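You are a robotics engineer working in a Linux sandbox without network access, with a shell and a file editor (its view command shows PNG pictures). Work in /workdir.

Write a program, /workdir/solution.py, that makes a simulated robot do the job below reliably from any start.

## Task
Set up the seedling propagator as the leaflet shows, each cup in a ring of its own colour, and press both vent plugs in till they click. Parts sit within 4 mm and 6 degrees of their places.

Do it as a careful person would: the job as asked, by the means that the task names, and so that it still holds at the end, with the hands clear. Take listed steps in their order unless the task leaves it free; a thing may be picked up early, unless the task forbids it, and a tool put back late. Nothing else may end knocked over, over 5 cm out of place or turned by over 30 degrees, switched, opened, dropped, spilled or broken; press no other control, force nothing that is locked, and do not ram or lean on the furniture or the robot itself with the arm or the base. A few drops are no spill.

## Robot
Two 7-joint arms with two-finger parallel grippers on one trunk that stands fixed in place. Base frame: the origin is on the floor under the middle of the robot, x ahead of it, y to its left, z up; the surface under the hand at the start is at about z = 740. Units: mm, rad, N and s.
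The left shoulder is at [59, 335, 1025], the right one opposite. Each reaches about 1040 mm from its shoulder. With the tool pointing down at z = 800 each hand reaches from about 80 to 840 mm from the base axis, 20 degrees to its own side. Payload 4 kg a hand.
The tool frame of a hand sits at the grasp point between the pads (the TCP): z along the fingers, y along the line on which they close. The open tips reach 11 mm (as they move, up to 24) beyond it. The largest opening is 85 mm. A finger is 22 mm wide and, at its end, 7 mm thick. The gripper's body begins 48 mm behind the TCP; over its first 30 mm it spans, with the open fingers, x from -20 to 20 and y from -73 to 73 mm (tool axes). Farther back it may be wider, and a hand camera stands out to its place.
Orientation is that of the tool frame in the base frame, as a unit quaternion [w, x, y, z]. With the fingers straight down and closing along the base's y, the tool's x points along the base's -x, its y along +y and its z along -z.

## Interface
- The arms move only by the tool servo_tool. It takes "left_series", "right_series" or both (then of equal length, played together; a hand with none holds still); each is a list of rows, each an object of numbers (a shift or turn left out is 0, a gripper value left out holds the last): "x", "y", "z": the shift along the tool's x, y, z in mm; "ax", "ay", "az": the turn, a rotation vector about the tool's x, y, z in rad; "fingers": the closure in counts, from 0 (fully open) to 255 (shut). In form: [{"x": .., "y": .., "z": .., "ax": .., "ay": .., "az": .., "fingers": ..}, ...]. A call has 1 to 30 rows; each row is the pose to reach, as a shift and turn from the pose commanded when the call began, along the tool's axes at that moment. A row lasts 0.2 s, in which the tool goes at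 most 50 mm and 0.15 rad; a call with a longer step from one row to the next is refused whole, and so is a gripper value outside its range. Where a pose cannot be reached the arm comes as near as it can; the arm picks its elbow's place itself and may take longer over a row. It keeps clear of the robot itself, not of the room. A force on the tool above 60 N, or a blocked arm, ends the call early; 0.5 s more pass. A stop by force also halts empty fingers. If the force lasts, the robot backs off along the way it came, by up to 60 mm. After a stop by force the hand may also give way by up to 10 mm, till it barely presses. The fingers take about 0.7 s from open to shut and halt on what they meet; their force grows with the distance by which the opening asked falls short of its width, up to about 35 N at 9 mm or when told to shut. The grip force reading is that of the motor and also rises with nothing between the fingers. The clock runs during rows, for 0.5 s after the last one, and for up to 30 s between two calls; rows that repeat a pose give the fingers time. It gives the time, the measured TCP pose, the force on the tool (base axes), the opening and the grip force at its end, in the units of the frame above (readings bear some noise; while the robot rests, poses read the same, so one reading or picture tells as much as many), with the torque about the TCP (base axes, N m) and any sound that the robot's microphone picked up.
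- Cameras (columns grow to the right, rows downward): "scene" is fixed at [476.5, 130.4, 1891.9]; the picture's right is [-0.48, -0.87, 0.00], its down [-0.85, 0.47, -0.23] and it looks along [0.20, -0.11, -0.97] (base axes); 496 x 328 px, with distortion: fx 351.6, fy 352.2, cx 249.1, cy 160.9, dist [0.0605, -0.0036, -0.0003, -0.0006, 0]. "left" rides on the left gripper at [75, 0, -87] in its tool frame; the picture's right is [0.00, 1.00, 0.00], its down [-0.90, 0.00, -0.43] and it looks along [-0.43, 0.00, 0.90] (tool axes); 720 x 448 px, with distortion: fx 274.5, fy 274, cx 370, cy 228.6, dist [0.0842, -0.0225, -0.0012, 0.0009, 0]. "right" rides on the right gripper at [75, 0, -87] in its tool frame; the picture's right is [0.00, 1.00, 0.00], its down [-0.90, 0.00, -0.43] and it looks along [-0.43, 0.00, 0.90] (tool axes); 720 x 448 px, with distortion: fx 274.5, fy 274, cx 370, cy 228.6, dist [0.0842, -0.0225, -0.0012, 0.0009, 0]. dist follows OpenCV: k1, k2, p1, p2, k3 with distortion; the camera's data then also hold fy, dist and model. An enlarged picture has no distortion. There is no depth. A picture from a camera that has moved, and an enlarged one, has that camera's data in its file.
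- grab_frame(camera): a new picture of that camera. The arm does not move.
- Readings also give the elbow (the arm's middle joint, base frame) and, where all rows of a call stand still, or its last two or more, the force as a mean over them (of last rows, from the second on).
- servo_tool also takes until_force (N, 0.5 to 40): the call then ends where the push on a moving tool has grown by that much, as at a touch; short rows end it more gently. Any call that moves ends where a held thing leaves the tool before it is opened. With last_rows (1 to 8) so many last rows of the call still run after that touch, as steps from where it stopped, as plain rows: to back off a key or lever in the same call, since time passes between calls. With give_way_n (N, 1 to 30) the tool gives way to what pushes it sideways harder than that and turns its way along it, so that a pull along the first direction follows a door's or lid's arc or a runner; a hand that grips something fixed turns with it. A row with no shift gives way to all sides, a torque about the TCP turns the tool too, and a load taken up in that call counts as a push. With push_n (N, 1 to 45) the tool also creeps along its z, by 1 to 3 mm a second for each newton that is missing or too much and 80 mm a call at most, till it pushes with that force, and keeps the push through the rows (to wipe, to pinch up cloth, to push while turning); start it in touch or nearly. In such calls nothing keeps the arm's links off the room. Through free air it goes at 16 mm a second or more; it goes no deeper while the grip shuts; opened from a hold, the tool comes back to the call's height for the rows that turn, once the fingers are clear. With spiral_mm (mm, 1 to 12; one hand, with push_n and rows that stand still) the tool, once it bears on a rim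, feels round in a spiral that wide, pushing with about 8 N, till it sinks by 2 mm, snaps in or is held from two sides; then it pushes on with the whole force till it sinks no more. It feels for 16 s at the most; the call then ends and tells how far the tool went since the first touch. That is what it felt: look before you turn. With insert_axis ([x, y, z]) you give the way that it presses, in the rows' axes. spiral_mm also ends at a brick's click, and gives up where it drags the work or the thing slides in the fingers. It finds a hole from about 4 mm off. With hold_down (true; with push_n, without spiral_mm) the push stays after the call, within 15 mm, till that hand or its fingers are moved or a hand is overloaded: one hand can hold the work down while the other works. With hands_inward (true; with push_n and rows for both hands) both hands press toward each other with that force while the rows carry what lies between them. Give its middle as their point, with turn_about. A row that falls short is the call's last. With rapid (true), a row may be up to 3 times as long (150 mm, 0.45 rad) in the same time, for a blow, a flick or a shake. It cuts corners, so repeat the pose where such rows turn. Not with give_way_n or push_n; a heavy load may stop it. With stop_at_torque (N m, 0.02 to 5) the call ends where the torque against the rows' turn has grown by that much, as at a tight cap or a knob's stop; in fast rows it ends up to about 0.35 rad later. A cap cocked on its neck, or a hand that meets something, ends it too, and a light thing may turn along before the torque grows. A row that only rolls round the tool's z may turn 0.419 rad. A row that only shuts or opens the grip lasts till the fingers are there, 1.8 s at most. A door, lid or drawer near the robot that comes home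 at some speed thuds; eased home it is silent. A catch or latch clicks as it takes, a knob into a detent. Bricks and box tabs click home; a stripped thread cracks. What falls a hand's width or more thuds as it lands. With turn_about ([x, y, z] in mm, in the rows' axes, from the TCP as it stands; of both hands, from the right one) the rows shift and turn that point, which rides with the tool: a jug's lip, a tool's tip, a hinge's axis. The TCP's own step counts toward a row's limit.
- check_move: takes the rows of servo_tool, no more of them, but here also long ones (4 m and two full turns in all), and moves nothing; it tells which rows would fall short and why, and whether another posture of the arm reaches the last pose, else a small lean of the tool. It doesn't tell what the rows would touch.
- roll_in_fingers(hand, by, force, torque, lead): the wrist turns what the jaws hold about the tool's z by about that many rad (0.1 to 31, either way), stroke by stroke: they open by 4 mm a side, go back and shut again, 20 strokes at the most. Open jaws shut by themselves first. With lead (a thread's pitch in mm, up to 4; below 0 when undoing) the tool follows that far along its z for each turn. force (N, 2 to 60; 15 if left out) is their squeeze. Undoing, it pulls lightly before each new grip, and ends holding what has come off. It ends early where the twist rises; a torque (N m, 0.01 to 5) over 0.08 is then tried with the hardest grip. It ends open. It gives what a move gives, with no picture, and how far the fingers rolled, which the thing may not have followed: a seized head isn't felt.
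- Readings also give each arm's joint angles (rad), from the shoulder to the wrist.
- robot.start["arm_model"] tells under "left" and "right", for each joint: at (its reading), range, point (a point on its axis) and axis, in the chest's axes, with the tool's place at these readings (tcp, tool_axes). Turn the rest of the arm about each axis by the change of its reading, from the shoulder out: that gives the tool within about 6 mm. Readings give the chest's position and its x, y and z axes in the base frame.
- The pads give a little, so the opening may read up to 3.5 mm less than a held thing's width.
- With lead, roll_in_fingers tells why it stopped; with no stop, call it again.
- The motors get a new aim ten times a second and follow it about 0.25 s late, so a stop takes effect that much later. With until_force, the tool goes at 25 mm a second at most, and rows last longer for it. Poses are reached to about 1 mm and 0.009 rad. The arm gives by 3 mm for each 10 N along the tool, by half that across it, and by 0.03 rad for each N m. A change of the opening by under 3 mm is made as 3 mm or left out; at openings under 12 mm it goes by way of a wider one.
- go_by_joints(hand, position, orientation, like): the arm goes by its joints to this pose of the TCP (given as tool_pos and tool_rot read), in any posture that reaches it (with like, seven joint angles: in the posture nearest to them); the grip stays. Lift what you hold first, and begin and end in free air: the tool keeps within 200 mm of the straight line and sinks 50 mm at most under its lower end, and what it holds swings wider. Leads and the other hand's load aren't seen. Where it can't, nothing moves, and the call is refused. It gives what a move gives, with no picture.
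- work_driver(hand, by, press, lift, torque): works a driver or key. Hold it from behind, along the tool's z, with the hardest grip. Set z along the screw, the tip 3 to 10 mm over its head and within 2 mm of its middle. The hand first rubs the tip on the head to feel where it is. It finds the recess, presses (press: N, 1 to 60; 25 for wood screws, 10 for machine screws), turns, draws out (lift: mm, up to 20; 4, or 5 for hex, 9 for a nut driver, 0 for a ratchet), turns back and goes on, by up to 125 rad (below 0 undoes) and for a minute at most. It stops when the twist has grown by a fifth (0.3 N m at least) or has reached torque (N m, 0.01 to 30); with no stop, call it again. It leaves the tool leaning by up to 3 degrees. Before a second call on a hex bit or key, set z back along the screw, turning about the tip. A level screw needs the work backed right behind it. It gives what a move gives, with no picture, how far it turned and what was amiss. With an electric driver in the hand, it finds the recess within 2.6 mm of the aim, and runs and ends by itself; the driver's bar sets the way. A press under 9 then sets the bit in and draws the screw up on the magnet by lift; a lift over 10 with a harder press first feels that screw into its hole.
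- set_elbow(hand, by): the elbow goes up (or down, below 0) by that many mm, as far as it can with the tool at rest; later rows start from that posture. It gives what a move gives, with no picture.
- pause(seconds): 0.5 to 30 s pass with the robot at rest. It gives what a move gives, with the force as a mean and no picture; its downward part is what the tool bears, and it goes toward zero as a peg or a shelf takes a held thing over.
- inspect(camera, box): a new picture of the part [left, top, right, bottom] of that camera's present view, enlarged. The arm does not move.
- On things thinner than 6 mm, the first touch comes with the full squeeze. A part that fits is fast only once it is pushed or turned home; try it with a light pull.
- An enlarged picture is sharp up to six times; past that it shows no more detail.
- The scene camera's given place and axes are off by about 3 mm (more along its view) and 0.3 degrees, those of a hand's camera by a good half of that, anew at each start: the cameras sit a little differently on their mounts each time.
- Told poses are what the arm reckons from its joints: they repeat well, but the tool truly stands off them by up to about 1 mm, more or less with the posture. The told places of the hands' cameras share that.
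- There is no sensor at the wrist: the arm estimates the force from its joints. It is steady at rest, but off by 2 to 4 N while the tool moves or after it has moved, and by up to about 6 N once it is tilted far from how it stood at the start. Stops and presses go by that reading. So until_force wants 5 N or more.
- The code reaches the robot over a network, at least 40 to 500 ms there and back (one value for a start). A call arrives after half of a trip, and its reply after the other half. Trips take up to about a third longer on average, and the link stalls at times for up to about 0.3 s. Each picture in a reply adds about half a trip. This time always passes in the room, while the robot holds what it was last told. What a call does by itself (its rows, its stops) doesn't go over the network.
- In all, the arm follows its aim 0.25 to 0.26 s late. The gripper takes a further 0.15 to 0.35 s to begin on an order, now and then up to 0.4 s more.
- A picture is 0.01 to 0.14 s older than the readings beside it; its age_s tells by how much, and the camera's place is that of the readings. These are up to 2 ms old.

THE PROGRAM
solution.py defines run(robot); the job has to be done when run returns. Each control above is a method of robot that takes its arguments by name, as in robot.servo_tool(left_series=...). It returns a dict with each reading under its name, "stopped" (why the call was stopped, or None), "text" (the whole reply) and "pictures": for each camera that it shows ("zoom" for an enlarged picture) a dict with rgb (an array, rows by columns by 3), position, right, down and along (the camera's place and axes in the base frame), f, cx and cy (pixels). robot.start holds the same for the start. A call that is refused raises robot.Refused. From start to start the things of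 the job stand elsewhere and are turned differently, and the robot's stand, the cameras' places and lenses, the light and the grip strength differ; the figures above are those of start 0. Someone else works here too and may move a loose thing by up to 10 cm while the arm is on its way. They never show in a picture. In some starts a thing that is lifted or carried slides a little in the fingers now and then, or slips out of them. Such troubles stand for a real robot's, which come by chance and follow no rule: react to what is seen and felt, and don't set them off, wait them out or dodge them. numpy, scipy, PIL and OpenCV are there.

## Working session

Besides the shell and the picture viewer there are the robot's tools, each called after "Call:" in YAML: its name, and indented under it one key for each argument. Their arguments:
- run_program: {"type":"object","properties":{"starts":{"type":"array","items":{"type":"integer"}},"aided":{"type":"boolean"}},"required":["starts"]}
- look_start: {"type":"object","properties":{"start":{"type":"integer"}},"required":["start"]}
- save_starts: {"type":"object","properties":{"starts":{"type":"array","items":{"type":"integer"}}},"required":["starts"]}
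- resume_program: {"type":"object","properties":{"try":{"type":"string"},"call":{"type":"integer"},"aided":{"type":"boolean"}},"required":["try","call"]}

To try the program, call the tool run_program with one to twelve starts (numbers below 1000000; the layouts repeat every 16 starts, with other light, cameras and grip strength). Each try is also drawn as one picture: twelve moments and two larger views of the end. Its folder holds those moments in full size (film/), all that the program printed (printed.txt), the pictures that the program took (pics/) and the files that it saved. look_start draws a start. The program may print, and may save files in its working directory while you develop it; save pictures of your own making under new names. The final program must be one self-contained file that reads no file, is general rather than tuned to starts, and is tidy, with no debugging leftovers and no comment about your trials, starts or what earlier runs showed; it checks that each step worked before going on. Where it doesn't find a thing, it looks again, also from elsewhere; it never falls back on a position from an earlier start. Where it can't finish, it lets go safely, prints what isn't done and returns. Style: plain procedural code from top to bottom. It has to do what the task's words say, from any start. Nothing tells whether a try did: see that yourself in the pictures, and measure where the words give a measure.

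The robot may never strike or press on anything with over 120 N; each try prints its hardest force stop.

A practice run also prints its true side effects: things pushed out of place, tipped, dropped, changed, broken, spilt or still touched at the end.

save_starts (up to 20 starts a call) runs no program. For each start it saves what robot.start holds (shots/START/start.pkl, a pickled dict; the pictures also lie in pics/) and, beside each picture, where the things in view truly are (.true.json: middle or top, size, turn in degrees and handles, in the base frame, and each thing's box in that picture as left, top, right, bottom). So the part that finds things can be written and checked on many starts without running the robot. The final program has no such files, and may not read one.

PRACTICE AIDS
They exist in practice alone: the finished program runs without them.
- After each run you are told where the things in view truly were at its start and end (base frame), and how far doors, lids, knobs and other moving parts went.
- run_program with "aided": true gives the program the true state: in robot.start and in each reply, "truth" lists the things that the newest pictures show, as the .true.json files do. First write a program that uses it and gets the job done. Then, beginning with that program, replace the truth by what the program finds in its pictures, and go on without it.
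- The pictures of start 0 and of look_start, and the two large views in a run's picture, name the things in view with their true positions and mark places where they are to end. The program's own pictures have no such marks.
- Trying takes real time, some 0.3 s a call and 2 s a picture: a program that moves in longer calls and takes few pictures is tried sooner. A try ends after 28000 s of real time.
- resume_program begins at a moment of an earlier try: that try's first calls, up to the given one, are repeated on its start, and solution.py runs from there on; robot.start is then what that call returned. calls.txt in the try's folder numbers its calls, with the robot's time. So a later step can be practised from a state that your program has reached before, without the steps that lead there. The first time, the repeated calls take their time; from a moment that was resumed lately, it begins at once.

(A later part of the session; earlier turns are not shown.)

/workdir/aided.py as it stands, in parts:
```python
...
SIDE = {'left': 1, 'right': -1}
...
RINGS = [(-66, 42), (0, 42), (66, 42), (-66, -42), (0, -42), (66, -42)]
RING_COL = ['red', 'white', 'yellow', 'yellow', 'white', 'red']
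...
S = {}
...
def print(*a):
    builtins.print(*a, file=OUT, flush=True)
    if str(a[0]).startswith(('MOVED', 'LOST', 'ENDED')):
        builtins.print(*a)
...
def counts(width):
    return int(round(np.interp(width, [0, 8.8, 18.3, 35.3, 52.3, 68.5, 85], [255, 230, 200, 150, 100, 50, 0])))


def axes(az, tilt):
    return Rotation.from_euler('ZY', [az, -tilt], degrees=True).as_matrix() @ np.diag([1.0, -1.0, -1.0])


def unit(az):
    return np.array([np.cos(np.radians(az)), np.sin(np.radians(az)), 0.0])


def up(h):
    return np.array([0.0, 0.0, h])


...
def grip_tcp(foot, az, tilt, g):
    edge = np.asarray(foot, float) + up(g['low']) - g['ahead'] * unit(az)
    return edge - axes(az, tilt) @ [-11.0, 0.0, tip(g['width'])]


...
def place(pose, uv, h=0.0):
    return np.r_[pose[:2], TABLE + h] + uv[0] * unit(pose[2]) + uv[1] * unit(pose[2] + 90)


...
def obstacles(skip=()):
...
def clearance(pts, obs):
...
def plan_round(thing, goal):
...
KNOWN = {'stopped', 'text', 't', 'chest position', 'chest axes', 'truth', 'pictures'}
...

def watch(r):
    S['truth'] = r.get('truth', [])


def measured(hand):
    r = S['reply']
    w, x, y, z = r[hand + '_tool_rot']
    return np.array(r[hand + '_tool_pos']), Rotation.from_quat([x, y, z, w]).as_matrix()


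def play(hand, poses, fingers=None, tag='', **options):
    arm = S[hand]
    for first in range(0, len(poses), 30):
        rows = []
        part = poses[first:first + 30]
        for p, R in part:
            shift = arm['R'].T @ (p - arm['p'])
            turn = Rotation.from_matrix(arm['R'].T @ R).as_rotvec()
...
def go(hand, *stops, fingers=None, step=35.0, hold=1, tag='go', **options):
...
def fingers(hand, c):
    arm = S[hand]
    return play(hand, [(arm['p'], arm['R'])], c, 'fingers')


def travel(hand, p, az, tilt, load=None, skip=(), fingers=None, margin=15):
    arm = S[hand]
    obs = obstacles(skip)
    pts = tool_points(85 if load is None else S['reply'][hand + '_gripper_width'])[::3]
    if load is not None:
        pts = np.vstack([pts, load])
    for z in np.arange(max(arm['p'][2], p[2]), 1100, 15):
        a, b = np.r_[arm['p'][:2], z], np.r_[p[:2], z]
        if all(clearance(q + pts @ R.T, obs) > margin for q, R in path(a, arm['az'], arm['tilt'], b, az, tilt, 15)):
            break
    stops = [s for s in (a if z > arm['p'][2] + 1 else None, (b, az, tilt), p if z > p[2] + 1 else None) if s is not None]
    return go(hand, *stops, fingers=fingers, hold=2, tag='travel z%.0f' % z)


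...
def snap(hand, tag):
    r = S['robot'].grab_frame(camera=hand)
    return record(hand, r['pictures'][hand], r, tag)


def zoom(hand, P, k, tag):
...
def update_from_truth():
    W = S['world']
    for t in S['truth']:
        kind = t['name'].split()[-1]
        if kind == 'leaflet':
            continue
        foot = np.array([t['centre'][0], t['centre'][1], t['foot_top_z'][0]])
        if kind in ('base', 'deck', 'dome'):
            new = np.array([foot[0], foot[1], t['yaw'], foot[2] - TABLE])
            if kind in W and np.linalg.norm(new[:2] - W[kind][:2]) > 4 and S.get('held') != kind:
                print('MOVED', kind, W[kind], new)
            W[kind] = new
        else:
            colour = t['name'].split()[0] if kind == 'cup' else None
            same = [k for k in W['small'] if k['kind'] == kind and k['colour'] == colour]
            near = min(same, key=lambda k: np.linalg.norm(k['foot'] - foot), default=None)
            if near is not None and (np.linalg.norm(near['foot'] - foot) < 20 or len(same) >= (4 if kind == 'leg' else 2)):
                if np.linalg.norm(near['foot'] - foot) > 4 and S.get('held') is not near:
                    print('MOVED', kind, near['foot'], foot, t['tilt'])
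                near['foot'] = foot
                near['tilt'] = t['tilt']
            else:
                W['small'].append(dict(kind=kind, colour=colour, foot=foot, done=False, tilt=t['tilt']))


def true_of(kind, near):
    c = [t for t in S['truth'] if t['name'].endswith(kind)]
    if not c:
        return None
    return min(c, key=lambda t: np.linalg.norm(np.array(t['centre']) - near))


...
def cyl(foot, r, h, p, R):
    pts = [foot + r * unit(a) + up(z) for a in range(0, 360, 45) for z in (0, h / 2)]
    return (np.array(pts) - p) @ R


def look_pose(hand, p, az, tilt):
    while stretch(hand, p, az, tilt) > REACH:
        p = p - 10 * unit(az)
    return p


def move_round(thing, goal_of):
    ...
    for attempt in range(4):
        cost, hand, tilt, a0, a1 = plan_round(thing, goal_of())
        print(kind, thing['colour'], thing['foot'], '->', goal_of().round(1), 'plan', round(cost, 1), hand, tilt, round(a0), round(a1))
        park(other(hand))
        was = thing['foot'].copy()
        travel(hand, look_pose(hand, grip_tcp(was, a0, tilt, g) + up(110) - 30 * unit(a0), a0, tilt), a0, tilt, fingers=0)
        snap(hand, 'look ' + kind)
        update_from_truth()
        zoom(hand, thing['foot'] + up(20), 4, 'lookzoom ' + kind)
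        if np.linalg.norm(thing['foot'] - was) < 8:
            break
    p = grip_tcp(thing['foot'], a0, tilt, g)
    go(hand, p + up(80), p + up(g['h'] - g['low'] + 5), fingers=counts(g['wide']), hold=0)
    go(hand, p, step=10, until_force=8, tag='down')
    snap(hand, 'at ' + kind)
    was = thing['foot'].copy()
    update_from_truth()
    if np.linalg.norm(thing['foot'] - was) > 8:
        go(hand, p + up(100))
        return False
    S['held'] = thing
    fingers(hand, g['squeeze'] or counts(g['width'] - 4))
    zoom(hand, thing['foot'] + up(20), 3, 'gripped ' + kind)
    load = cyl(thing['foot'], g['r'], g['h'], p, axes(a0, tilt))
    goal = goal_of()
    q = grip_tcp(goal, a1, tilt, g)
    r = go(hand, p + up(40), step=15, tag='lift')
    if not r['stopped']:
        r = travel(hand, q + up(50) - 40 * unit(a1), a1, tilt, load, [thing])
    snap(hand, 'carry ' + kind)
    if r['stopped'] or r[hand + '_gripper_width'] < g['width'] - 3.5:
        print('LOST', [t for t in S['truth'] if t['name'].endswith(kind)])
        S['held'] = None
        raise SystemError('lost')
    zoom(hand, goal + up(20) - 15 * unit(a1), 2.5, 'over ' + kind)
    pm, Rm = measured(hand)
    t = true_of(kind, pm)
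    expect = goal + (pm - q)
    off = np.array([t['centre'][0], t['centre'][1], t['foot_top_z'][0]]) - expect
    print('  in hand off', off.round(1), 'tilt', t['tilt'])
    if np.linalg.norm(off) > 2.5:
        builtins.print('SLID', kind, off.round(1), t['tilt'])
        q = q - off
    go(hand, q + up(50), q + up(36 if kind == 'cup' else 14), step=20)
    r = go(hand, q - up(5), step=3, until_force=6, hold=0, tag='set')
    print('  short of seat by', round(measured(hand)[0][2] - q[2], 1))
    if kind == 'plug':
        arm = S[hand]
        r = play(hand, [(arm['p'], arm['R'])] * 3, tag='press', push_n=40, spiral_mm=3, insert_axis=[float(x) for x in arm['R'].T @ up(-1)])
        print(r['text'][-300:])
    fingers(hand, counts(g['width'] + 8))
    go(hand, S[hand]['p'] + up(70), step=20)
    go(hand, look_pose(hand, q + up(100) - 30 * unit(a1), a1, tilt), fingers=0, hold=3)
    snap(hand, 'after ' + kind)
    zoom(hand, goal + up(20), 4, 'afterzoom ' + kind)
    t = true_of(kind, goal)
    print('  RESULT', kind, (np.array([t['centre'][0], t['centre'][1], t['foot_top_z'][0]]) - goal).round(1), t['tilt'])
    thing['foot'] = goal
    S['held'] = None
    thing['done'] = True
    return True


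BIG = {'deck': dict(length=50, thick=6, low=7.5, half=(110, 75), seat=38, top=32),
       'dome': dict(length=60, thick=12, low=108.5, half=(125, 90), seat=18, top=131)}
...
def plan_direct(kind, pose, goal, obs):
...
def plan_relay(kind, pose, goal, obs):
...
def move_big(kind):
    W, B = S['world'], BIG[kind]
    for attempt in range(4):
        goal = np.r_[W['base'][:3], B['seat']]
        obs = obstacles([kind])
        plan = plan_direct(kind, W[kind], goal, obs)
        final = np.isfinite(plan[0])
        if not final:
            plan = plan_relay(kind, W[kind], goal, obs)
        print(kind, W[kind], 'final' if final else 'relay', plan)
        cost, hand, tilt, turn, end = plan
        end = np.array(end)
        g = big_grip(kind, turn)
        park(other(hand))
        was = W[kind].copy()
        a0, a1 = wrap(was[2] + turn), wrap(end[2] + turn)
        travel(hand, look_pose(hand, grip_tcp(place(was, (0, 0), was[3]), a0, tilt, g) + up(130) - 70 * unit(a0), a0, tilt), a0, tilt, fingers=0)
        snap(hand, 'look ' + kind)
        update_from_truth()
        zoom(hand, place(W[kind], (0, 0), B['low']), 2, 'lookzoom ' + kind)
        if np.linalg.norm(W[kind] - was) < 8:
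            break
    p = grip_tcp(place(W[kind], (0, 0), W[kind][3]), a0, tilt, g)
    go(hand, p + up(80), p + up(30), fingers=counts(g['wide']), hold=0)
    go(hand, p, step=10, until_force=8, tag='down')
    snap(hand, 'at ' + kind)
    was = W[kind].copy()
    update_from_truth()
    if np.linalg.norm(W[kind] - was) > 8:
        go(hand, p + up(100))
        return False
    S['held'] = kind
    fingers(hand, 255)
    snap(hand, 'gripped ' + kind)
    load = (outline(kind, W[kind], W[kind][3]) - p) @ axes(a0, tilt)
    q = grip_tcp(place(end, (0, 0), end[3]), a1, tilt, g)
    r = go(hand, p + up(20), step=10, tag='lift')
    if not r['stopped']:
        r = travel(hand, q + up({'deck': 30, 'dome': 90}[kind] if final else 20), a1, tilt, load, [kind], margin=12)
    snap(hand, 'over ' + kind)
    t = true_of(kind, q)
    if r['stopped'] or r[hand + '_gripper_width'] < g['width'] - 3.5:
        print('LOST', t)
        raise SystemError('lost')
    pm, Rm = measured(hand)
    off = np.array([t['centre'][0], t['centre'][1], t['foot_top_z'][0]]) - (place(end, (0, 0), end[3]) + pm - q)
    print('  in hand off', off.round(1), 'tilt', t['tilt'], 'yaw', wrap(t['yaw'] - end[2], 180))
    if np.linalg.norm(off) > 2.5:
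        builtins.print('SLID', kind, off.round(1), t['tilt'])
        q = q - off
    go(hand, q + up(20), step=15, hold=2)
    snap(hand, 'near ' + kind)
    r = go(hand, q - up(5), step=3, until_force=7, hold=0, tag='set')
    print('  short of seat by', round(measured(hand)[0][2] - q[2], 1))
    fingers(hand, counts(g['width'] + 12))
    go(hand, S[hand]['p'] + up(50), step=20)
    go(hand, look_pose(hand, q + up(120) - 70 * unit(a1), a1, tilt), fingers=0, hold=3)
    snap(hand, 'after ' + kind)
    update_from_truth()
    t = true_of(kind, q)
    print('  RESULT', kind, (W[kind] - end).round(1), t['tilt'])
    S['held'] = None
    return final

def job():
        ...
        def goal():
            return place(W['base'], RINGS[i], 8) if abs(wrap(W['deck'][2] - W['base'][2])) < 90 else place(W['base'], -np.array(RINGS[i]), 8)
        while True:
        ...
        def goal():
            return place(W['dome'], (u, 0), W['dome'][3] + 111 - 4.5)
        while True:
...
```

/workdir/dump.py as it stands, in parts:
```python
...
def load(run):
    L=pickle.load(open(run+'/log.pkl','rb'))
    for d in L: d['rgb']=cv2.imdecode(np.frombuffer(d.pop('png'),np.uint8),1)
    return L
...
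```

```bash
cd /workdir; cut -c1-220 runs/008_start0/log.txt | grep -v "^{" | grep -A16 "cup white \[605" | head -18; cut -c1-220 runs/008_start0/log.txt | tail -42 | head -34; python3 dump.py 008
```

```text
cup white [605. -71. 740.] -> [815. -45. 748.] plan 4.7 right 35 26 21
  270 travel z910 r err[0.1, 0.0, -0.2] F[-1.3, -0.4, -3.0] w85.3 g0 q6 0.09  
  273 go r err[-0.2, -0.0, -0.2] F[-1.2, 0.7, -2.6] w63.2 g0 q6 -0.02  
  276 down r err[-0.1, 0.2, -0.8] F[-1.3, -0.6, -2.9] w63.2 g0 q6 -0.17  
  279 fingers r err[-0.1, 0.3, -0.4] F[-1.4, -0.5, -2.9] w44.3 g17 q6 -0.17  
  281 lift r err[-0.6, 0.2, -0.1] F[-1.2, 0.6, -1.8] w44.3 g20 q6 -0.06  
  284 travel z888 r err[3.3, 0.1, 10.4] F[-1.7, -1.3, 8.3] w44.1 g21 q6 0.36  
  286  settle r err[3.3, 0.2, 10.4] F[-1.6, -1.2, 8.2] w44.1 g21 q6 0.36  
  in hand off [0.  0.1 0.6] tilt 2
  290 go r err[-1.4, -0.2, -5.5] F[-0.8, -0.2, 4.1] w44.1 g19 q6 0.42  
  291  settle r err[-1.5, -0.1, -5.6] F[-0.9, -0.2, 4.0] w44.1 g18 q6 0.42  
  293 set r err[2.4, 1.3, 29.9] F[-0.9, 0.3, -2.0] w44.1 g18 q6 0.40 stopped in row 5 (right hand): the force on the tool changed by as much as was asked; the commanded pose now lies on the row's line, as far along as t 
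  short of seat by 24.9
  295 fingers r err[-0.7, -0.1, 0.8] F[-0.3, -0.2, -3.0] w52.5 g0 q6 0.40  
  297 go r err[-0.9, -0.5, 0.5] F[0.6, -1.3, -2.0] w52.5 g0 q6 0.57  
  299 go r err[-0.9, -0.4, 0.8] F[-0.5, -1.5, -3.7] w85.3 g0 q6 0.49  
  RESULT cup [14.  6.  5.] 42
  544  settle l err[1.7, -2.7, -0.3] F[1.0, 4.7, 6.3] w25.6 g35 q6 0.52  
 2.07, -0.115, 0.597, 0.22]
right_elbow: [81.0, -334.9, 1445.0]
left joints allow a turn about the tool's z of: [3.665, -3.84]
the left tool went since the first touch: [1.5, -2.6, -0.2]
chest position: [-0.2, 0.2, 1024.7]
chest axes: [[1.0, 0.0, 0.0002], [0.0, 1.0, -0.0001], [-0.0002, 0.0001, 1.0]]
  546 fingers l err[-0.3, 0.0, 0.0] F[0.8, 2.0, -1.6] w34.4 g0 q6 0.51  
  548 go l err[-1.8, -1.7, -7.1] F[0.3, 1.6, -1.1] w34.4 g0 q6 0.69  
  549  settle l err[-1.9, -1.7, -7.4] F[0.5, 1.7, -1.0] w34.4 g0 q6 0.69  
  552 go l err[0.2, 0.2, -0.4] F[-0.1, 1.5, -0.5] w84.8 g0 q6 0.70  
  RESULT plug [ 3.  -3.   0.5] 0
plug None [570. 104. 740.] -> [ 773.  -121.   864.5] plan 1.7 right 35 41 17
  558 travel z1000 l err[0.3, 0.4, 0.3] F[0.6, 0.6, -2.1] w84.8 g0 q6 0.61  
  563 travel z1002 r err[-0.8, 0.0, -0.5] F[-2.2, -0.3, -4.1] w85.3 g0 q6 0.12  
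MOVED leg [835.  54. 744.] [838.  51. 744.] 0
MOVED cup [813.  22. 749.] [816.  18. 749.] 0
MOVED plug [773.   29.  864.5] [776.  26. 865.] 0
  566 go r err[-0.5, 0.1, 0.0] F[-2.5, 2.1, -3.1] w45.1 g0 q6 -0.04  
  568 down r err[-0.9, 0.2, -0.7] F[-2.2, 1.5, -3.4] w45.1 g0 q6 -0.07  
  571 fingers r err[-0.8, 0.3, -0.2] F[-2.2, 1.4, -3.3] w25.6 g35 q6 -0.07  
  573 lift r err[-0.3, 0.1, -0.2] F[-0.9, -1.6, -2.8] w25.6 g35 q6 0.01  
  578 travel z947 r err[-0.1, 0.0, -0.7] F[-2.7, -1.3, -1.8] w25.6 g35 q6 0.41  
  in hand off [-0.2  0.5  0.2] tilt 1
  581 go r err[-0.5, 0.2, -0.8] F[-2.3, -0.4, -3.1] w25.6 g34 q6 0.40  
  583 set r err[0.2, 0.3, 5.7] F[-1.4, -0.5, -1.3] w25.6 g34 q6 0.37 stopped in row 7 (right hand): the force on the tool changed by as much as was asked; the commanded pose now lies on the row's line, as far along as t 
  short of seat by 0.7
  601 press r err[1.5, -3.7, -0.2] F[1.6, 2.6, 2.6] w25.6 g35 q6 0.35  [('the right tool went since the first touch', [1.6, -3.8, -0.1])]
  602  settle r err[1.4, -3.8, -0.2] F[1.4, 2.6, 2.9] w25.6 g35 q6 0.35  
391, 0.08, 0.351, -0.024]
right_elbow: [349.1, -272.0, 1324.9]
right joints allow a turn about the tool's z of: [3.84, -3.84]
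the right tool went since the first touch: [1.6, -3.8, -0.1]
chest position: [-0.1, 0.2, 1024.7]
[(0, 'survey'), (1, 'survey'), (2, 'survey'), (3, 'survey'), (4, 'survey'), (5, 'survey'), (6, 'look leg'), (7, 'lookzoom leg'), (8, 'at leg'), (9, 'gripped leg'), (10, 'carry leg'), (11, 'over leg'), (12, 'after leg'), (13, 'afterzoom leg'), (14, 'look leg'), (15, 'lookzoom leg'), (16, 'at leg'), (17, 'gripped leg'), (18, 'carry leg'), (19, 'over leg'), (20, 'after leg'), (21, 'afterzoom leg'), (22, 'look leg'), (23, 'lookzoom leg'), (24, 'at leg'), (25, 'gripped leg'), (26, 'carry leg'), (27, 'over leg'), (28, 'after leg'), (29, 'afterzoom leg'), (30, 'look leg'), (31, 'lookzoom leg'), (32, 'at leg'), (33, 'gripped leg'), (34, 'carry leg'), (35, 'over leg'), (36, 'after leg'), (37, 'afterzoom leg'), (38, 'look deck'), (39, 'lookzoom deck'), (40, 'at deck'), (41, 'gripped deck'), (42, 'over deck'), (43, 'near deck'), (44, 'after deck'), (45, 'look cup'), (46, 'lookzoom cup'), (47, 'at cup'), (48, 'gripped cup'), (49, 'carry cup'), (50, 'over cup'), (51, 'after cup'), (52, 'afterzoom cup'), (53, 'look cup'), (54, 'lookzoom cup'), (55, 'at cup'), (56, 'gripped cup'), (57, 'carry cup'), (58, 'over cup'), (59, 'after cup'), (60, 'afterzoom cup'), (61, 'look cup'), (62, 'lookzoom cup'), (63, 'at cup'), (64, 'gripped cup'), (65, 'carry cup'), (66, 'over cup'), (67, 'after cup'), (68, 'afterzoom cup'), (69, 'look cup'), (70, 'lookzoom cup'), (71, 'at cup'), (72, 'gripped cup'), (73, 'carry cup'), (74, 'over cup'), (75, 'after cup'), (76, 'afterzoom cup'), (77, 'look cup'), (78, 'lookzoom cup'), (79, 'at cup'), (80, 'gripped cup'), (81, 'carry cup'), (82, 'over cup'), (83, 'after cup'), (84, 'afterzoom cup'), (85, 'look cup'), (86, 'lookzoom cup'), (87, 'at cup'), (88, 'gripped cup'),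 (89, 'carry cup'), (90, 'over cup'), (91, 'after cup'), (92, 'afterzoom cup'), (93, 'look dome'), (94, 'lookzoom dome'), (95, 'at dome'), (96, 'gripped dome'), (97, 'over dome'), (98, 'near dome'), (99, 'after dome'), (100, 'look plug'), (101, 'lookzoom plug'), (102, 'at plug'), (103, 'gripped plug'), (104, 'carry plug'), (105, 'over plug'), (106, 'after plug'), (107, 'afterzoom plug'), (108, 'look plug'), (109, 'lookzoom plug'), (110, 'at plug'), (111, 'gripped plug'), (112, 'carry plug'), (113, 'over plug'), (114, 'after plug'), (115, 'afterzoom plug')]
```

View /workdir/runs/008_start0/film.png

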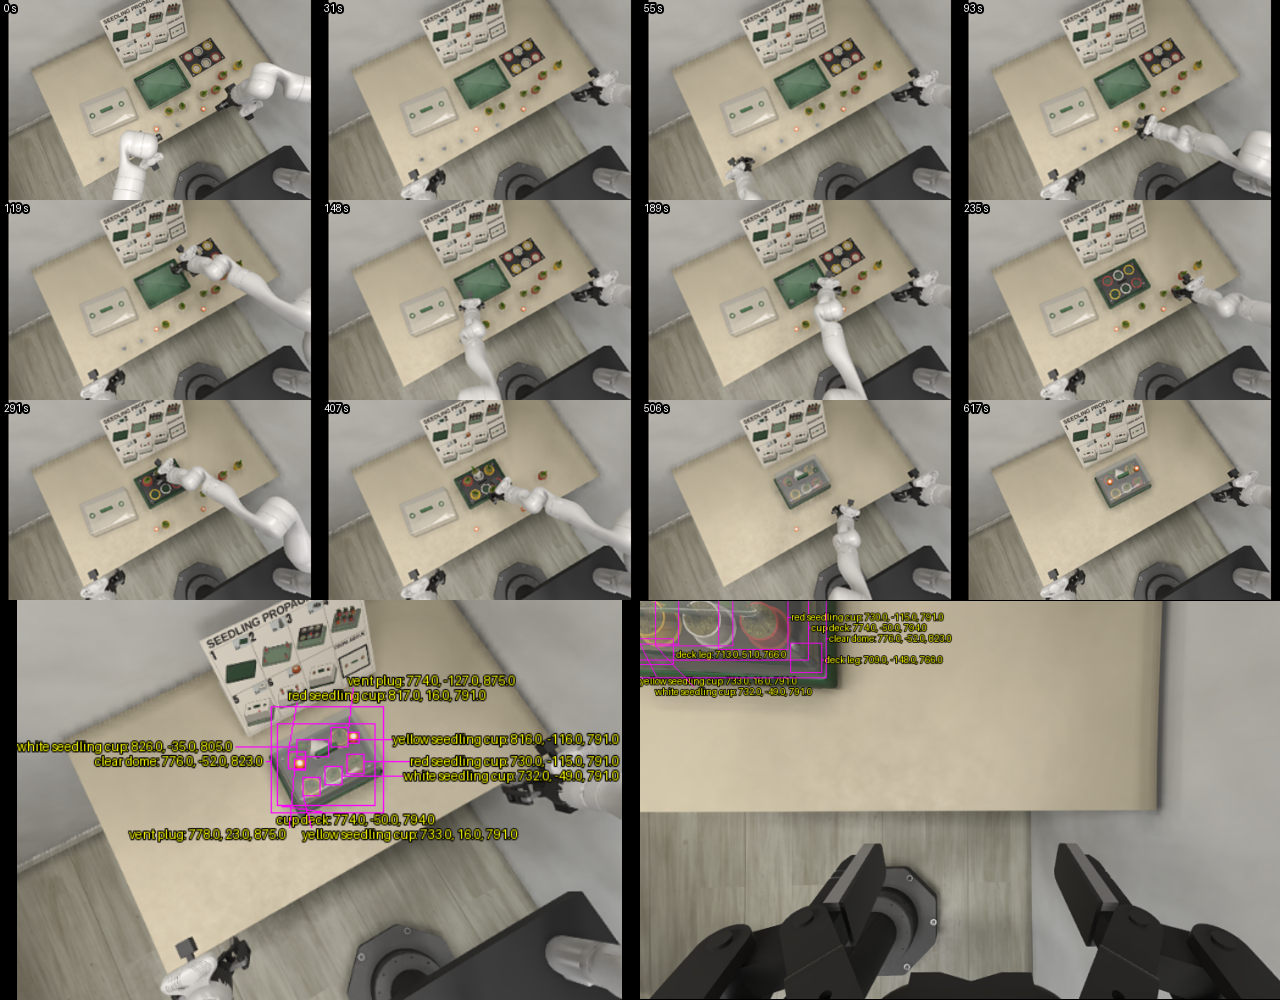

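```bash
cd /workdir; awk '$2>520 && $2<548' runs/008_start0/calls.txt; python3 dump.py 008 40:45 49 50 52 95:99
```

```text
284 521.6 s servo_tool
285 524.4 s servo_tool
286 542.0 s servo_tool
287 543.5 s pause
288 545.5 s servo_tool
289 547.5 s servo_tool
```

View /workdir/pics/m0.png

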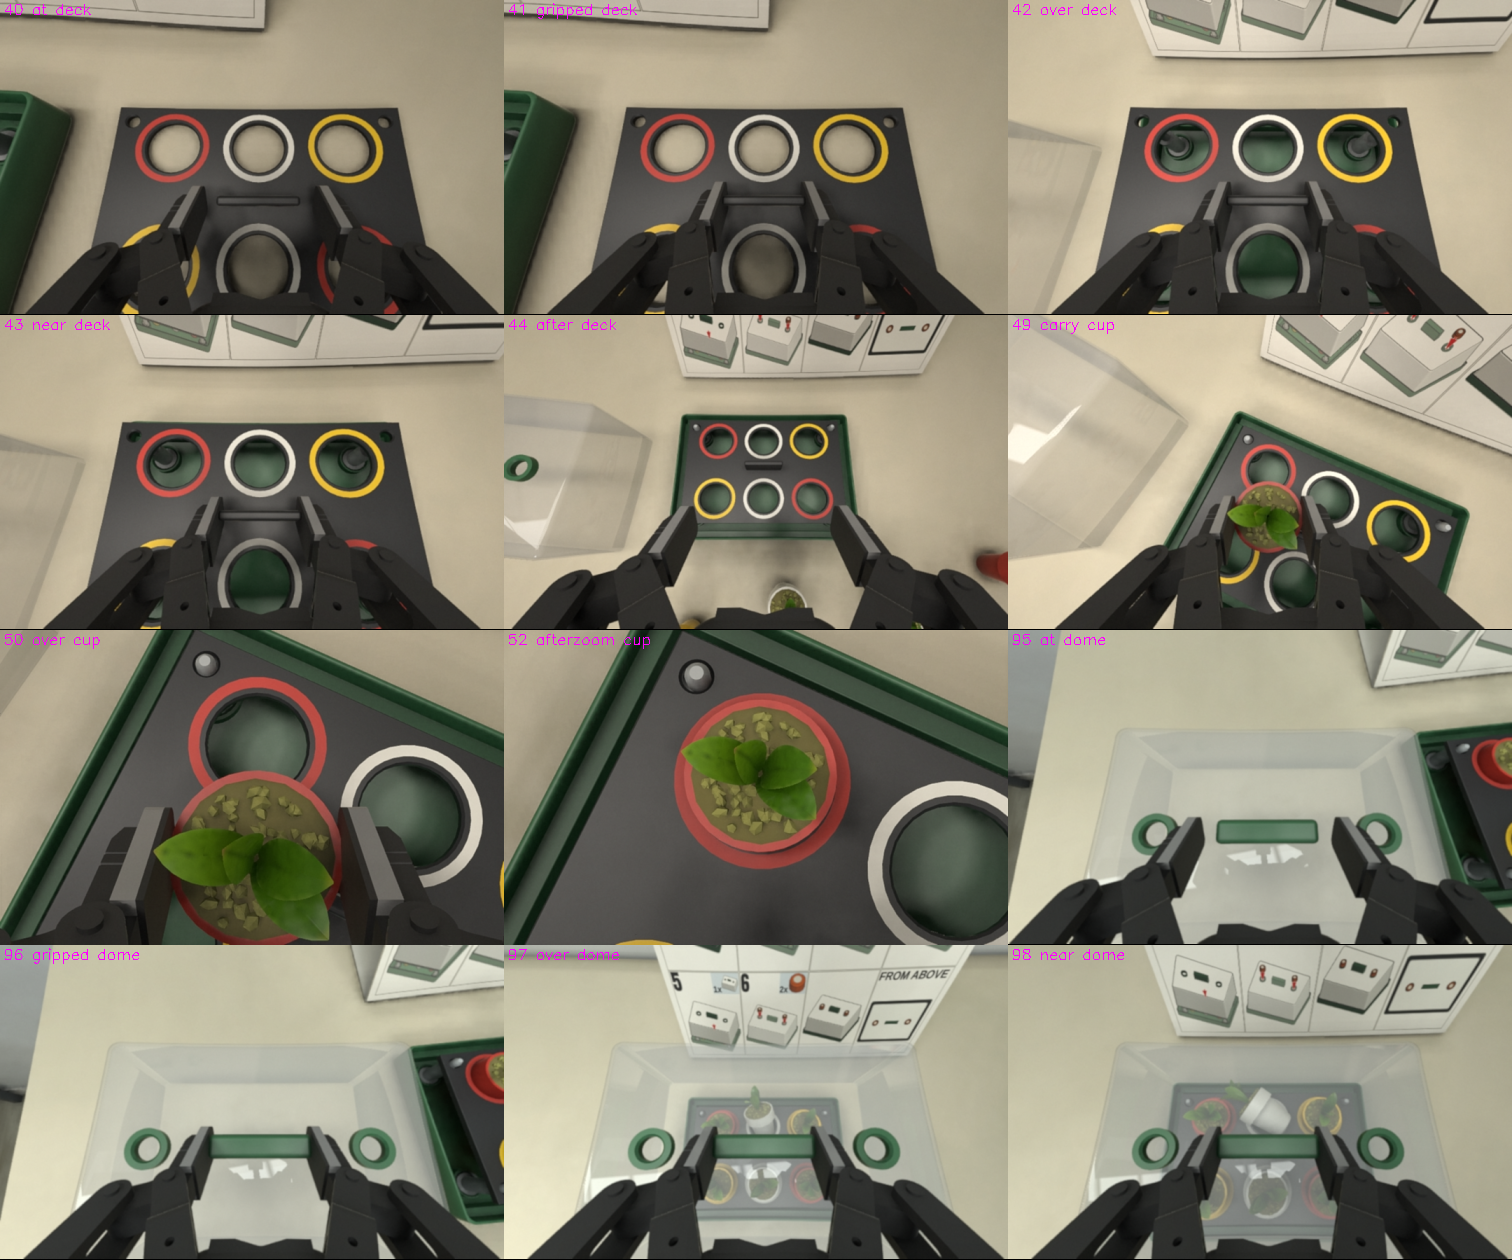

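```bash
cd /workdir; cp aided.py solution.py; cat >> solution.py <<'E'

def run(robot):
    S.update(robot=robot, reply=robot.start, world=dict(small=[]), start={})
    hand='left'
    for h in SIDE:
        p, R = measured(h)
        S[h] = dict(p=p, R=R, az=np.degrees(np.arctan2(R[1,2],R[0,2])), tilt=np.degrees(np.arccos(-R[2,2])))
    arm=S[hand]
    def tp():
        r=robot.grab_frame(camera=hand)
        builtins.print([(t['name'],t['centre'],t['foot_top_z'],t['tilt'],{k:v for k,v in t.items() if k not in ('name','centre','size','yaw','foot_top_z','box','tilt')}) for t in r['truth'] if t['name'] in ('vent plug','clear dome')])
    def rep(r):
        builtins.print(r['t'],r[hand+'_tool_pos'],r[hand+'_ft_force'],r[hand+'_gripper_width'],r['stopped'],[(k, r[k]) for k in r if k not in KNOWN and not k.startswith(('left_', 'right_','stopped')) and 'allow' not in k])
    rep(robot.start); tp()
    for i in range(9):
        d=arm['R'].T@up(-4)
        r=robot.servo_tool(left_series=[dict(x=d[0]*k/2,y=d[1]*k/2,z=d[2]*k/2) for k in (1,2)]); rep(r)
        if i%3==2: tp()
        if r['stopped'] or r[hand+'_ft_force'][2]>45: break
    tp()
E
```

```text
(no output)
```

Call:
resume_program:
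  try: "008_start0"
  call: 285
  aided: true

```text
start 0: the program ran to its end; ended at 541 s after 14 calls; force stops 0; side effects: pg dome is still touched; pg vent is still touched; picture: runs/009_start0/film.png
truly, at the start (base frame, mm): deck leg middle [535.0, -5.0, 762.0], turned -88.0 degrees; deck leg middle [555.0, 201.0, 762.0], turned -133.0 degrees; deck leg middle [564.0, 299.0, 762.0], turned -104.0 degrees; deck leg middle [572.0, 421.0, 762.0], turned -180.0 degrees; cup deck middle [803.0, -324.0, 756.0], turned -87.0 degrees; red seedling cup middle [597.0, -274.0, 782.0], turned -106.0 degrees; white seedling cup middle [605.0, -71.0, 782.0], turned -7.0 degrees; yellow seedling cup middle [654.0, -455.0, 782.0], turned -37.0 degrees; yellow seedling cup middle [616.0, 3.0, 782.0], turned 62.0 degrees; white seedling cup middle [608.0, -201.0, 782.0], turned 110.0 degrees; red seedling cup middle [647.0, -350.0, 782.0], turned 90.0 degrees; clear dome middle [763.0, 273.0, 805.0], turned -96.0 degrees; vent plug middle [541.0, -169.0, 749.0], turned 12.0 degrees; vent plug middle [570.0, 104.0, 749.0], turned 96.0 degrees; propagator base middle [773.0, -45.0, 755.0], turned -90.0 degrees
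truly, at the end (base frame, mm): deck leg middle [711.0, -145.0, 766.0], turned -151.0 degrees; deck leg middle [712.0, 54.0, 766.0], turned -124.0 degrees; deck leg middle [838.0, 52.0, 766.0], turned 148.0 degrees; cup deck middle [775.0, -46.0, 794.0], turned -90.0 degrees; red seedling cup middle [816.0, 20.0, 791.0], turned -87.0 degrees; white seedling cup middle [827.0, -32.0, 805.0], turned -25.0 degrees; yellow seedling cup middle [817.0, -112.0, 791.0], turned -10.0 degrees; yellow seedling cup middle [732.0, 20.0, 791.0], turned 61.0 degrees; white seedling cup middle [732.0, -46.0, 791.0], turned 120.0 degrees; red seedling cup middle [731.0, -112.0, 791.0], turned 110.0 degrees; clear dome middle [777.0, -48.0, 823.0], turned -91.0 degrees; vent plug middle [777.0, 27.0, 873.0], turned 34.0 degrees; vent plug middle [570.0, 104.0, 749.0], turned 96.0 degrees; propagator base middle [775.0, -46.0, 755.0], turned -91.0 degrees; leaflet middle [1053.0, -111.0, 873.0], turned -90.0 degrees
[0.7497, -0.5915, -0.2968], [0.6193, 0.7851, -0.0002], [0.0002, -0.0004, -1.0]], 'slides': [False, False, False, False, False, False, False], 'tcp': [512.5, 181.1, -44.1], 'tool_axes': [[-1.0, -0.0005, -0.0002], [-0.0005, 1.0, -0.0004], [0.0002, -0.0004, -1.0]]}, 'right': {'at': [-0.36774, 0.59935, -1.01508, 1.55177, 0.5236, 1.28386, 2.4213], 'range': [[-3.05433, 3.05433], [-2.19911, 2.19911], [-3.05433, 3.05433], [0.03491, 2.53073], [-3.05433, 3.05433], [-2.04204, 2.04204], [-3.05433, 3.05433]], 'point': [[60.0, -330.0, -128.4], [58.1, -335.0, 0.0], [166.5, -383.6, 173.7], [274.3, -421.5, 350.5], [421.7, -285.0, 294.8], [498.1, -217.9, 265.0], [498.2, -217.7, 97.5]], 'axis': [[0.0, 0.0, 1.0], [0.3594, 0.9332, 0.0], [-0.5264, 0.2027, -0.8257], [-0.465, 0.7444, 0.4792], [-0.7217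, -0.6323, 0.2818], [-0.6591, 0.752, -0.0007], [-0.0014, -0.0004, 1.0]], 'slides': [False, False, False, False, False, False, False], 'tcp': [498.4, -217.6, -44.5], 'tool_axes': [[-1.0, 0.0007, -0.0014], [0.0007, 1.0, 0.0004], [0.0014, 0.0004, -1.0]]}})]
[('clear dome', [774.0, -46.0, 823.0], [758.0, 889.0], 0, {}), ('vent plug', [774.0, 28.0, 875.0], [865.0, 884.0], 0, {}), ('vent plug', [570.0, 104.0, 749.0], [740.0, 759.0], 0, {})]
526.5 [766.7, 31.7, 898.0] [-1.0, 2.5, 3.9] 25.6 None []
527.9 [766.8, 31.8, 897.9] [-2.8, 3.4, 7.4] 25.6 None []
529.3 [766.8, 31.8, 897.8] [-2.8, 3.4, 11.0] 25.6 None []
[('clear dome', [774.0, -46.0, 823.0], [758.0, 889.0], 0, {}), ('vent plug', [775.0, 28.0, 875.0], [865.0, 884.0], 1, {}), ('vent plug', [570.0, 104.0, 749.0], [740.0, 759.0], 0, {})]
531.4 [767.1, 31.7, 897.6] [-5.0, 4.2, 15.0] 25.6 None []
532.8 [767.5, 31.5, 897.5] [-6.3, 5.6, 18.8] 25.6 None []
534.2 [768.2, 31.4, 896.6] [-6.5, 6.0, 21.6] 25.6 None [('heard', 'snap')]
[('clear dome', [776.0, -47.0, 823.0], [758.0, 889.0], 0, {}), ('vent plug', [776.0, 28.0, 873.0], [864.0, 883.0], 0, {}), ('vent plug', [570.0, 104.0, 749.0], [740.0, 759.0], 0, {})]
536.3 [768.6, 31.2, 896.5] [-6.9, 6.1, 25.0] 25.6 None []
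537.6 [768.8, 31.2, 896.3] [-9.6, 7.3, 29.2] 25.6 None []
539.0 [770.0, 30.4, 893.3] [-7.3, 6.1, 29.4] 25.6 None []
[('clear dome', [777.0, -48.0, 823.0], [758.0, 889.0], 0, {}), ('vent plug', [777.0, 27.0, 873.0], [864.0, 883.0], 0, {}), ('vent plug', [570.0, 104.0, 749.0], [740.0, 759.0], 0, {})]
[('clear dome', [777.0, -48.0, 823.0], [758.0, 889.0], 0, {}), ('vent plug', [777.0, 27.0, 873.0], [864.0, 883.0], 0, {}), ('vent plug', [570.0, 104.0, 749.0], [740.0, 759.0], 0, {})]
```

```bash
cd /workdir; cat > layouts.py <<'E'
import json,numpy as np
BASES={2:(773,5),3:(773,5),4:(823,-95),5:(773,-45),6:(773,-145),9:(823,5),11:(773,-95),13:(823,55)}
def layout(s):
    th={}
    for c in ['scene','left','right']:
        for t in json.load(open(f'/workdir/shots/{s}/pics/000_{c}.true.json'))['things']: th[(t['name'],tuple(t['centre']))]=t
    th=list(th.values())
    if s in BASES: th.append(dict(name='propagator base',centre=[*BASES[s],755],yaw=-90,foot_top_z=[740,770],tilt=0))
    return th
E
cat > plantest.py <<'E'
import numpy as np,time
from layouts import layout
import aided as A
for s in range(16):
    A.S.update(world=dict(small=[]),truth=layout(s)); A.update_from_truth(); W=A.S['world']; out=[]; t0=time.time()
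    for uv in A.SOCKETS:
        legs=[t for t in W['small'] if t['kind']=='leg' and not t['done']]
        if not legs: continue
        leg=max(legs,key=lambda t:-uv[0]*t['foot'][1]); goal=A.place(W['base'],uv,4)
        p=A.plan_round(leg,goal); out.append('%s%d:%.0f'%(p[1][0],p[2],p[0])); leg['foot']=goal; leg['done']=True
    def big(kind):
        for k in range(3):
            goal=np.r_[W['base'][:3],A.BIG[kind]['seat']]; obs=A.obstacles([kind])
            p=A.plan_direct(kind,W[kind],goal,obs); fin=np.isfinite(p[0])
            if not fin: p=A.plan_relay(kind,W[kind],goal,obs)
            if not np.isfinite(p[0]): out.append(kind+' FAIL'); W[kind]=goal; return
            out.append('%s %s%d t%d:%.0f%s'%(kind,p[1][0],p[2],p[3],p[0],'' if fin else str(np.round(p[4][:3]).astype(int).tolist()))); W[kind]=np.array(p[4])
            if fin: return
    big('deck')
    for i in sorted(range(6), key=lambda i: -round(A.place(W['deck'], A.RINGS[i])[0] / 20)):
        goal=A.place(W['deck'],A.RINGS[i],9)
        cups=[t for t in W['small'] if t['colour']==A.RING_COL[i] and not t['done']]
        c=min(cups,key=lambda t:A.plan_round(t,goal)[0]); p=A.plan_round(c,goal); out.append('%s%d:%.0f'%(p[1][0],p[2],p[0])); c['foot']=goal; c['done']=True
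    big('dome')
    for u in (-75,75):
        goal=A.place(W['dome'],(u,0),124.5)
        c=min([t for t in W['small'] if t['kind']=='plug' and not t['done']],key=lambda t:A.plan_round(t,goal)[0]); p=A.plan_round(c,goal); out.append('%s%d:%.0f'%(p[1][0],p[2],p[0])); c['foot']=goal; c['done']=True
    print(s,' '.join(out),'%.0fs'%(time.time()-t0),flush=True)
E
python3 plantest.py
```

```text
0 l35:4 r35:4 l35:4 l35:4 deck r40 t90:1 r35:5 r35:4 r35:5 l35:4 r35:4 r35:4 dome l40 t90:2 l35:2 r35:2 10s
1 l35:4 r35:6 l35:4 l35:4 deck r40 t270:2 r35:5 r35:6 l35:7 r35:4 r35:6 l35:4 dome l40 t90:2 l35:2 r35:2 9s
2 l35:4 r35:4 l35:4 l35:4 deck r40 t90:3 r35:4 r35:4 r35:5 l35:4 r35:4 r35:4 dome l40 t90:1 l35:2 r35:2 9s
3 l35:4 r35:4 l35:4 l30:6 deck r40 t270:3 r35:5 l35:4 l35:5 r35:4 l35:4 l40:5 dome l40 t90:2 l35:2 r35:2 10s
4 l40:6 r35:4 l35:4 r35:6 deck r40 t270:1 r35:5 r40:7 r40:8 r35:4 r35:5 l35:4 dome l50 t90:5 r35:2 r35:2 8s
5 l35:4 r35:4 l35:4 l35:4 deck r40 t90:2 r35:4 r30:5 r35:5 r35:5 r35:5 r35:4 dome l50 t180:10[853, 315, 120] dome l40 t270:3 r35:2 l35:2 18s
6 l35:5 r35:4 l35:4 deck r40 t90:2 r35:4 r35:4 r35:5 r35:5 r35:4 r35:4 dome l45 t180:9[853, 185, 120] dome r60 t270:5 r35:2 r35:2 19s
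7 l40:6 r35:4 l35:4 r35:4 deck r45 t180:9[873, -485, 120] deck r40 t270:3 r35:5 r40:6 l40:6 r35:4 r35:5 r35:6 dome l40 t0:9[813, 265, 300] dome l50 t90:6 l35:4 r35:2 27s
8 l35:4 r35:4 l35:4 l35:4 deck r40 t90:1 r35:4 r35:4 r35:5 r35:5 r35:4 r35:4 dome l40 t180:10[733, 265, 90] dome l40 t270:3 r35:2 l35:2 20s
9 l35:4 r35:4 l35:4 l35:4 deck r40 t90:2 l35:5 r40:5 r35:5 r35:5 r35:4 r35:4 dome l40 t270:2 r35:2 l35:2 9s
10 l35:4 r35:4 l35:4 l35:5 deck r40 t90:2 l35:5 r35:4 r35:5 l30:7 r35:4 r35:4 dome l40 t180:8[793, 445, 255] dome l40 t90:2 l35:2 r35:2 18s
11 r35:4 r35:5 l35:4 l35:6 deck r40 t270:2 r35:5 r35:5 r35:6 r35:4 r35:5 l35:4 dome l40 t90:3 l35:2 r35:2 9s
12 r35:5 r35:5 l35:4 r35:4 deck r40 t90:1 r35:4 r35:4 r35:5 r35:5 r35:4 r35:5 dome l50 t90:4 l35:2 r35:2 9s
13 l35:4 r40:5 l35:4 l35:4 deck r40 t90:2 l35:5 r40:7 r40:6 l35:4 r35:4 r35:4 dome l65 t180:14[903, 445, 240] dome l50 t90:5 l35:2 r35:2 19s
14 l35:4 r25:7 l35:4 l35:4 deck r40 t90:2 r35:4 r35:4 r35:5 l35:4 r35:4 r35:4 dome r65 t270:9 r35:2 r35:2 11s
15 l35:4 r35:4 l35:4 l35:4 deck r40 t90:1 r35:4 r35:4 r35:5 l35:4 r35:4 r30:5 dome l40 t90:2 l35:2 r35:2 11s
```

```bash
cd /workdir; python3 - <<'E'
s=open('aided.py').read()
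s=s.replace("""def watch(r):
    S['truth'] = r.get('truth', [])
""","""def watch(r):
    S['truth'] = r.get('truth', [])
    seen = S.setdefault('seen', {})
    held = S.get('held')
    hk = held if isinstance(held, str) else held and held['kind']
    for t in S['truth']:
        c = np.array(t['centre'])
        hs = [h for h in SIDE if h in S and np.linalg.norm(c - measured(h)[0]) < 80 and hk and t['name'].endswith(hk)]
        if hs and S.get('carrying'):
            p, R = measured(hs[0])
            rel = R.T @ (c - p)
            if S.get('rel') is None:
                S['rel'] = (rel, t['tilt'])
            elif np.linalg.norm(rel - S['rel'][0]) > 2.2 and np.linalg.norm(rel - S['rel'][0]) < 30 or (np.linalg.norm(rel - S['rel'][0]) < 10 and abs(t['tilt'] - S['rel'][1]) > 2):
                print('SLID', t['name'], S['reply']['t'], 'tool frame', (rel - S['rel'][0]).round(1), 'tilt', t['tilt'], 'yaw', t['yaw'])
                S['rel'] = (rel, t['tilt'])
""")
s=s.replace("('MOVED', 'LOST', 'ENDED')","('ENDED',)")
s=s.replace("builtins.print('SLID', kind, off.round(1), t['tilt'])","print('OFF', kind, off.round(1), t['tilt'])")
s=s.replace("print('MOVED', kind, W[kind], new)","print('MOVED', kind, W[kind], new, S['reply']['t'])").replace("print('MOVED', kind, near['foot'], foot, t['tilt'])","print('MOVED', kind, near['foot'], foot, t['tilt'], S['reply']['t'])")
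s=s.replace("""    stops = [s for s in (a if""","""    while p[2] < z and clearance(p + pts @ axes(az, tilt).T, obs) < margin * 0.6:
        p = p + up(5)
    stops = [s for s in (a if""")
s=s.replace("""for a in range(0, 360, 45) for z in (0, h / 2)]""","""for a in range(0, 360, 45) for z in (0, h / 2)] + [foot]""")
s=s.replace("""    zoom(hand, thing['foot'] + up(20), 3, 'gripped ' + kind)
""","""    S['carrying'], S['rel'] = True, None
    watch(S['reply'])
""")
s=s.replace("""        zoom(hand, thing['foot'] + up(20), 4, 'lookzoom ' + kind)
""","")
s=s.replace("""        zoom(hand, place(W[kind], (0, 0), B['low']), 2, 'lookzoom ' + kind)
""","")
s=s.replace("""    snap(hand, 'carry ' + kind)
    if r['stopped'] or r[hand + '_gripper_width'] < g['width'] - 3.5:
        print('LOST', [t for t in S['truth'] if t['name'].endswith(kind)])
        S['held'] = None
        raise SystemError('lost')
    zoom(hand, goal + up(20) - 15 * unit(a1), 2.5, 'over ' + kind)
""","""    def lost(r):
        if 'left' in (r['stopped'] or '').split('hand)')[-1] or r[hand + '_gripper_width'] < g['width'] - 3.5 or r[hand + '_grip_force'] < 6:
            S['carrying'] = False
            print('LOST', kind, r['t'], r['stopped'], r[hand + '_tool_pos'], r[hand + '_gripper_width'], r[hand + '_grip_force'], r.get('heard'))
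            snap(hand, 'lost0')
            go(hand, S[hand]['p'] + up(80), fingers=0, hold=5)
            snap(hand, 'lost1')
            S['held'] = None
            update_from_truth()
            print('LOST at', thing)
            if thing['tilt'] > 10 or thing['foot'][2] > 741:
                thing['done'] = True
                raise SystemError('toppled')
            return True
    if lost(r):
        return False
    zoom(hand, goal + up(25) - 22 * unit(a1), 2.2, 'over ' + kind)
""")
s=s.replace("q + up(50) - 40 * unit(a1), a1, tilt, load","q + up(50) - (55 if kind == 'cup' else 40) * unit(a1), a1, tilt, load")
s=s.replace("""    go(hand, q + up(50), q + up(36 if kind == 'cup' else 14), step=20)
    r = go(hand, q - up(5), step=3, until_force=6, hold=0, tag='set')
    print('  short of seat by', round(measured(hand)[0][2] - q[2], 1))
    if kind == 'plug':
        arm = S[hand]
        r = play(hand, [(arm['p'], arm['R'])] * 3, tag='press', push_n=40, spiral_mm=3, insert_axis=[float(x) for x in arm['R'].T @ up(-1)])
        print(r['text'][-300:])
""","""    r = go(hand, np.r_[q[:2], S[hand]['p'][2]], q + up(40 if kind == 'cup' else 14), step=20)
    if lost(r):
        return False
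    r = go(hand, q - up(6), step=4, until_force=5, hold=0, tag='set')
    if lost(r):
        return False
    print('  short of seat by', round(measured(hand)[0][2] - q[2], 1))
    S['carrying'] = False
""")
s=s.replace("""    snap(hand, 'after ' + kind)
    zoom(hand, goal + up(20), 4, 'afterzoom ' + kind)
    t = true_of(kind, goal)
""","""    if kind == 'cup':
        snap(hand, 'after ' + kind)
    else:
        zoom(hand, goal + up(20), 3, 'after ' + kind)
    t = true_of(kind, goal)
    if kind == 'plug':
        top = np.array([t['centre'][0], t['centre'][1], t['foot_top_z'][1]])
        q = grip_tcp(top, a1, tilt, dict(width=0, low=0, ahead=0))
        go(hand, q + up(50), q + up(6), fingers=255, hold=3)
        F0 = np.array(S['reply'][hand + '_ft_force'])
        r = go(hand, q - up(8), step=3, until_force=5, hold=0, tag='touch')
        print('  touch at', measured(hand)[0] - q)
        for i in range(14):
            F = np.array(r[hand + '_ft_force']) - F0
            arm = S[hand]
            d = up(-4) - 1.2 * unit(a1) + 0.2 * np.r_[F[:2], 0]
            r = S['reply'] = S['robot'].servo_tool(**{hand + '_series': [dict(zip('xyz', map(float, arm['R'].T @ d * k / 2))) for k in (1, 2)]})
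            arm['p'] = arm['p'] + d
            print('  press', (measured(hand)[0] - q).round(1), (np.array(r[hand + '_ft_force']) - F0).round(1), r.get('heard'), r['stopped'])
            if r.get('heard') or r['stopped'] or r[hand + '_ft_force'][2] > 46:
                break
        go(hand, q + up(10), step=12)
        go(hand, look_pose(hand, q + up(90) - 30 * unit(a1), a1, tilt), fingers=0, hold=3)
        zoom(hand, goal + up(20), 3, 'pressed ' + kind)
        t = true_of(kind, goal)
""")
s=s.replace("""    snap(hand, 'gripped ' + kind)
    load""","""    S['carrying'], S['rel'] = True, None
    watch(S['reply'])
    load""")
s=s.replace("""        r = travel(hand, q + up({'deck': 30, 'dome': 90}[kind] if final else 20), a1, tilt, load, [kind], margin=12)""","""        r = travel(hand, q + up({'deck': 30, 'dome': 90}[kind] if final else 20) - (60 * unit(a1) if final and kind == 'deck' else 0), a1, tilt, load, [kind], margin=12)""")
s=s.replace("""        print('LOST', t)
        raise SystemError('lost')
""","""        print('LOST', kind, r['t'], r['stopped'], r[hand + '_tool_pos'], r[hand + '_gripper_width'], r[hand + '_grip_force'], r.get('heard'), t)
        S['carrying'], S['held'] = False, None
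        go(hand, S[hand]['p'] + up(80), fingers=0, hold=5)
        snap(hand, 'lost1')
        update_from_truth()
        if W[kind][3] > 1:
            raise SystemError('lost')
        return False
""")
s=s.replace("""    go(hand, q + up(20), step=15, hold=2)
""","""    go(hand, np.r_[q[:2], S[hand]['p'][2]], q + up(20), step=15, hold=2)
""")
s=s.replace("""    fingers(hand, counts(g['width'] + 12))
""","""    S['carrying'] = False
    fingers(hand, counts(g['width'] + 12))
""")
s=s.replace("-np.array(RINGS[i]), 8)","-np.array(RINGS[i]), 9)").replace("place(W['base'], RINGS[i], 8)","place(W['base'], RINGS[i], 9)").replace("111 - 4.5","111 - 3.5")
s=s.replace("""        final = np.isfinite(plan[0])
""","""        final = plan[0] < 7.5 or (np.isfinite(plan[0]) and S.get('relayed') == kind)
""").replace("""            plan = plan_relay(kind, W[kind], goal, obs)
""","""            plan = plan_relay(kind, W[kind], goal, obs)
            S['relayed'] = kind
""")
open('aided.py','w').write(s)
E
cp aided.py solution.py
```

```text
(no output)
```

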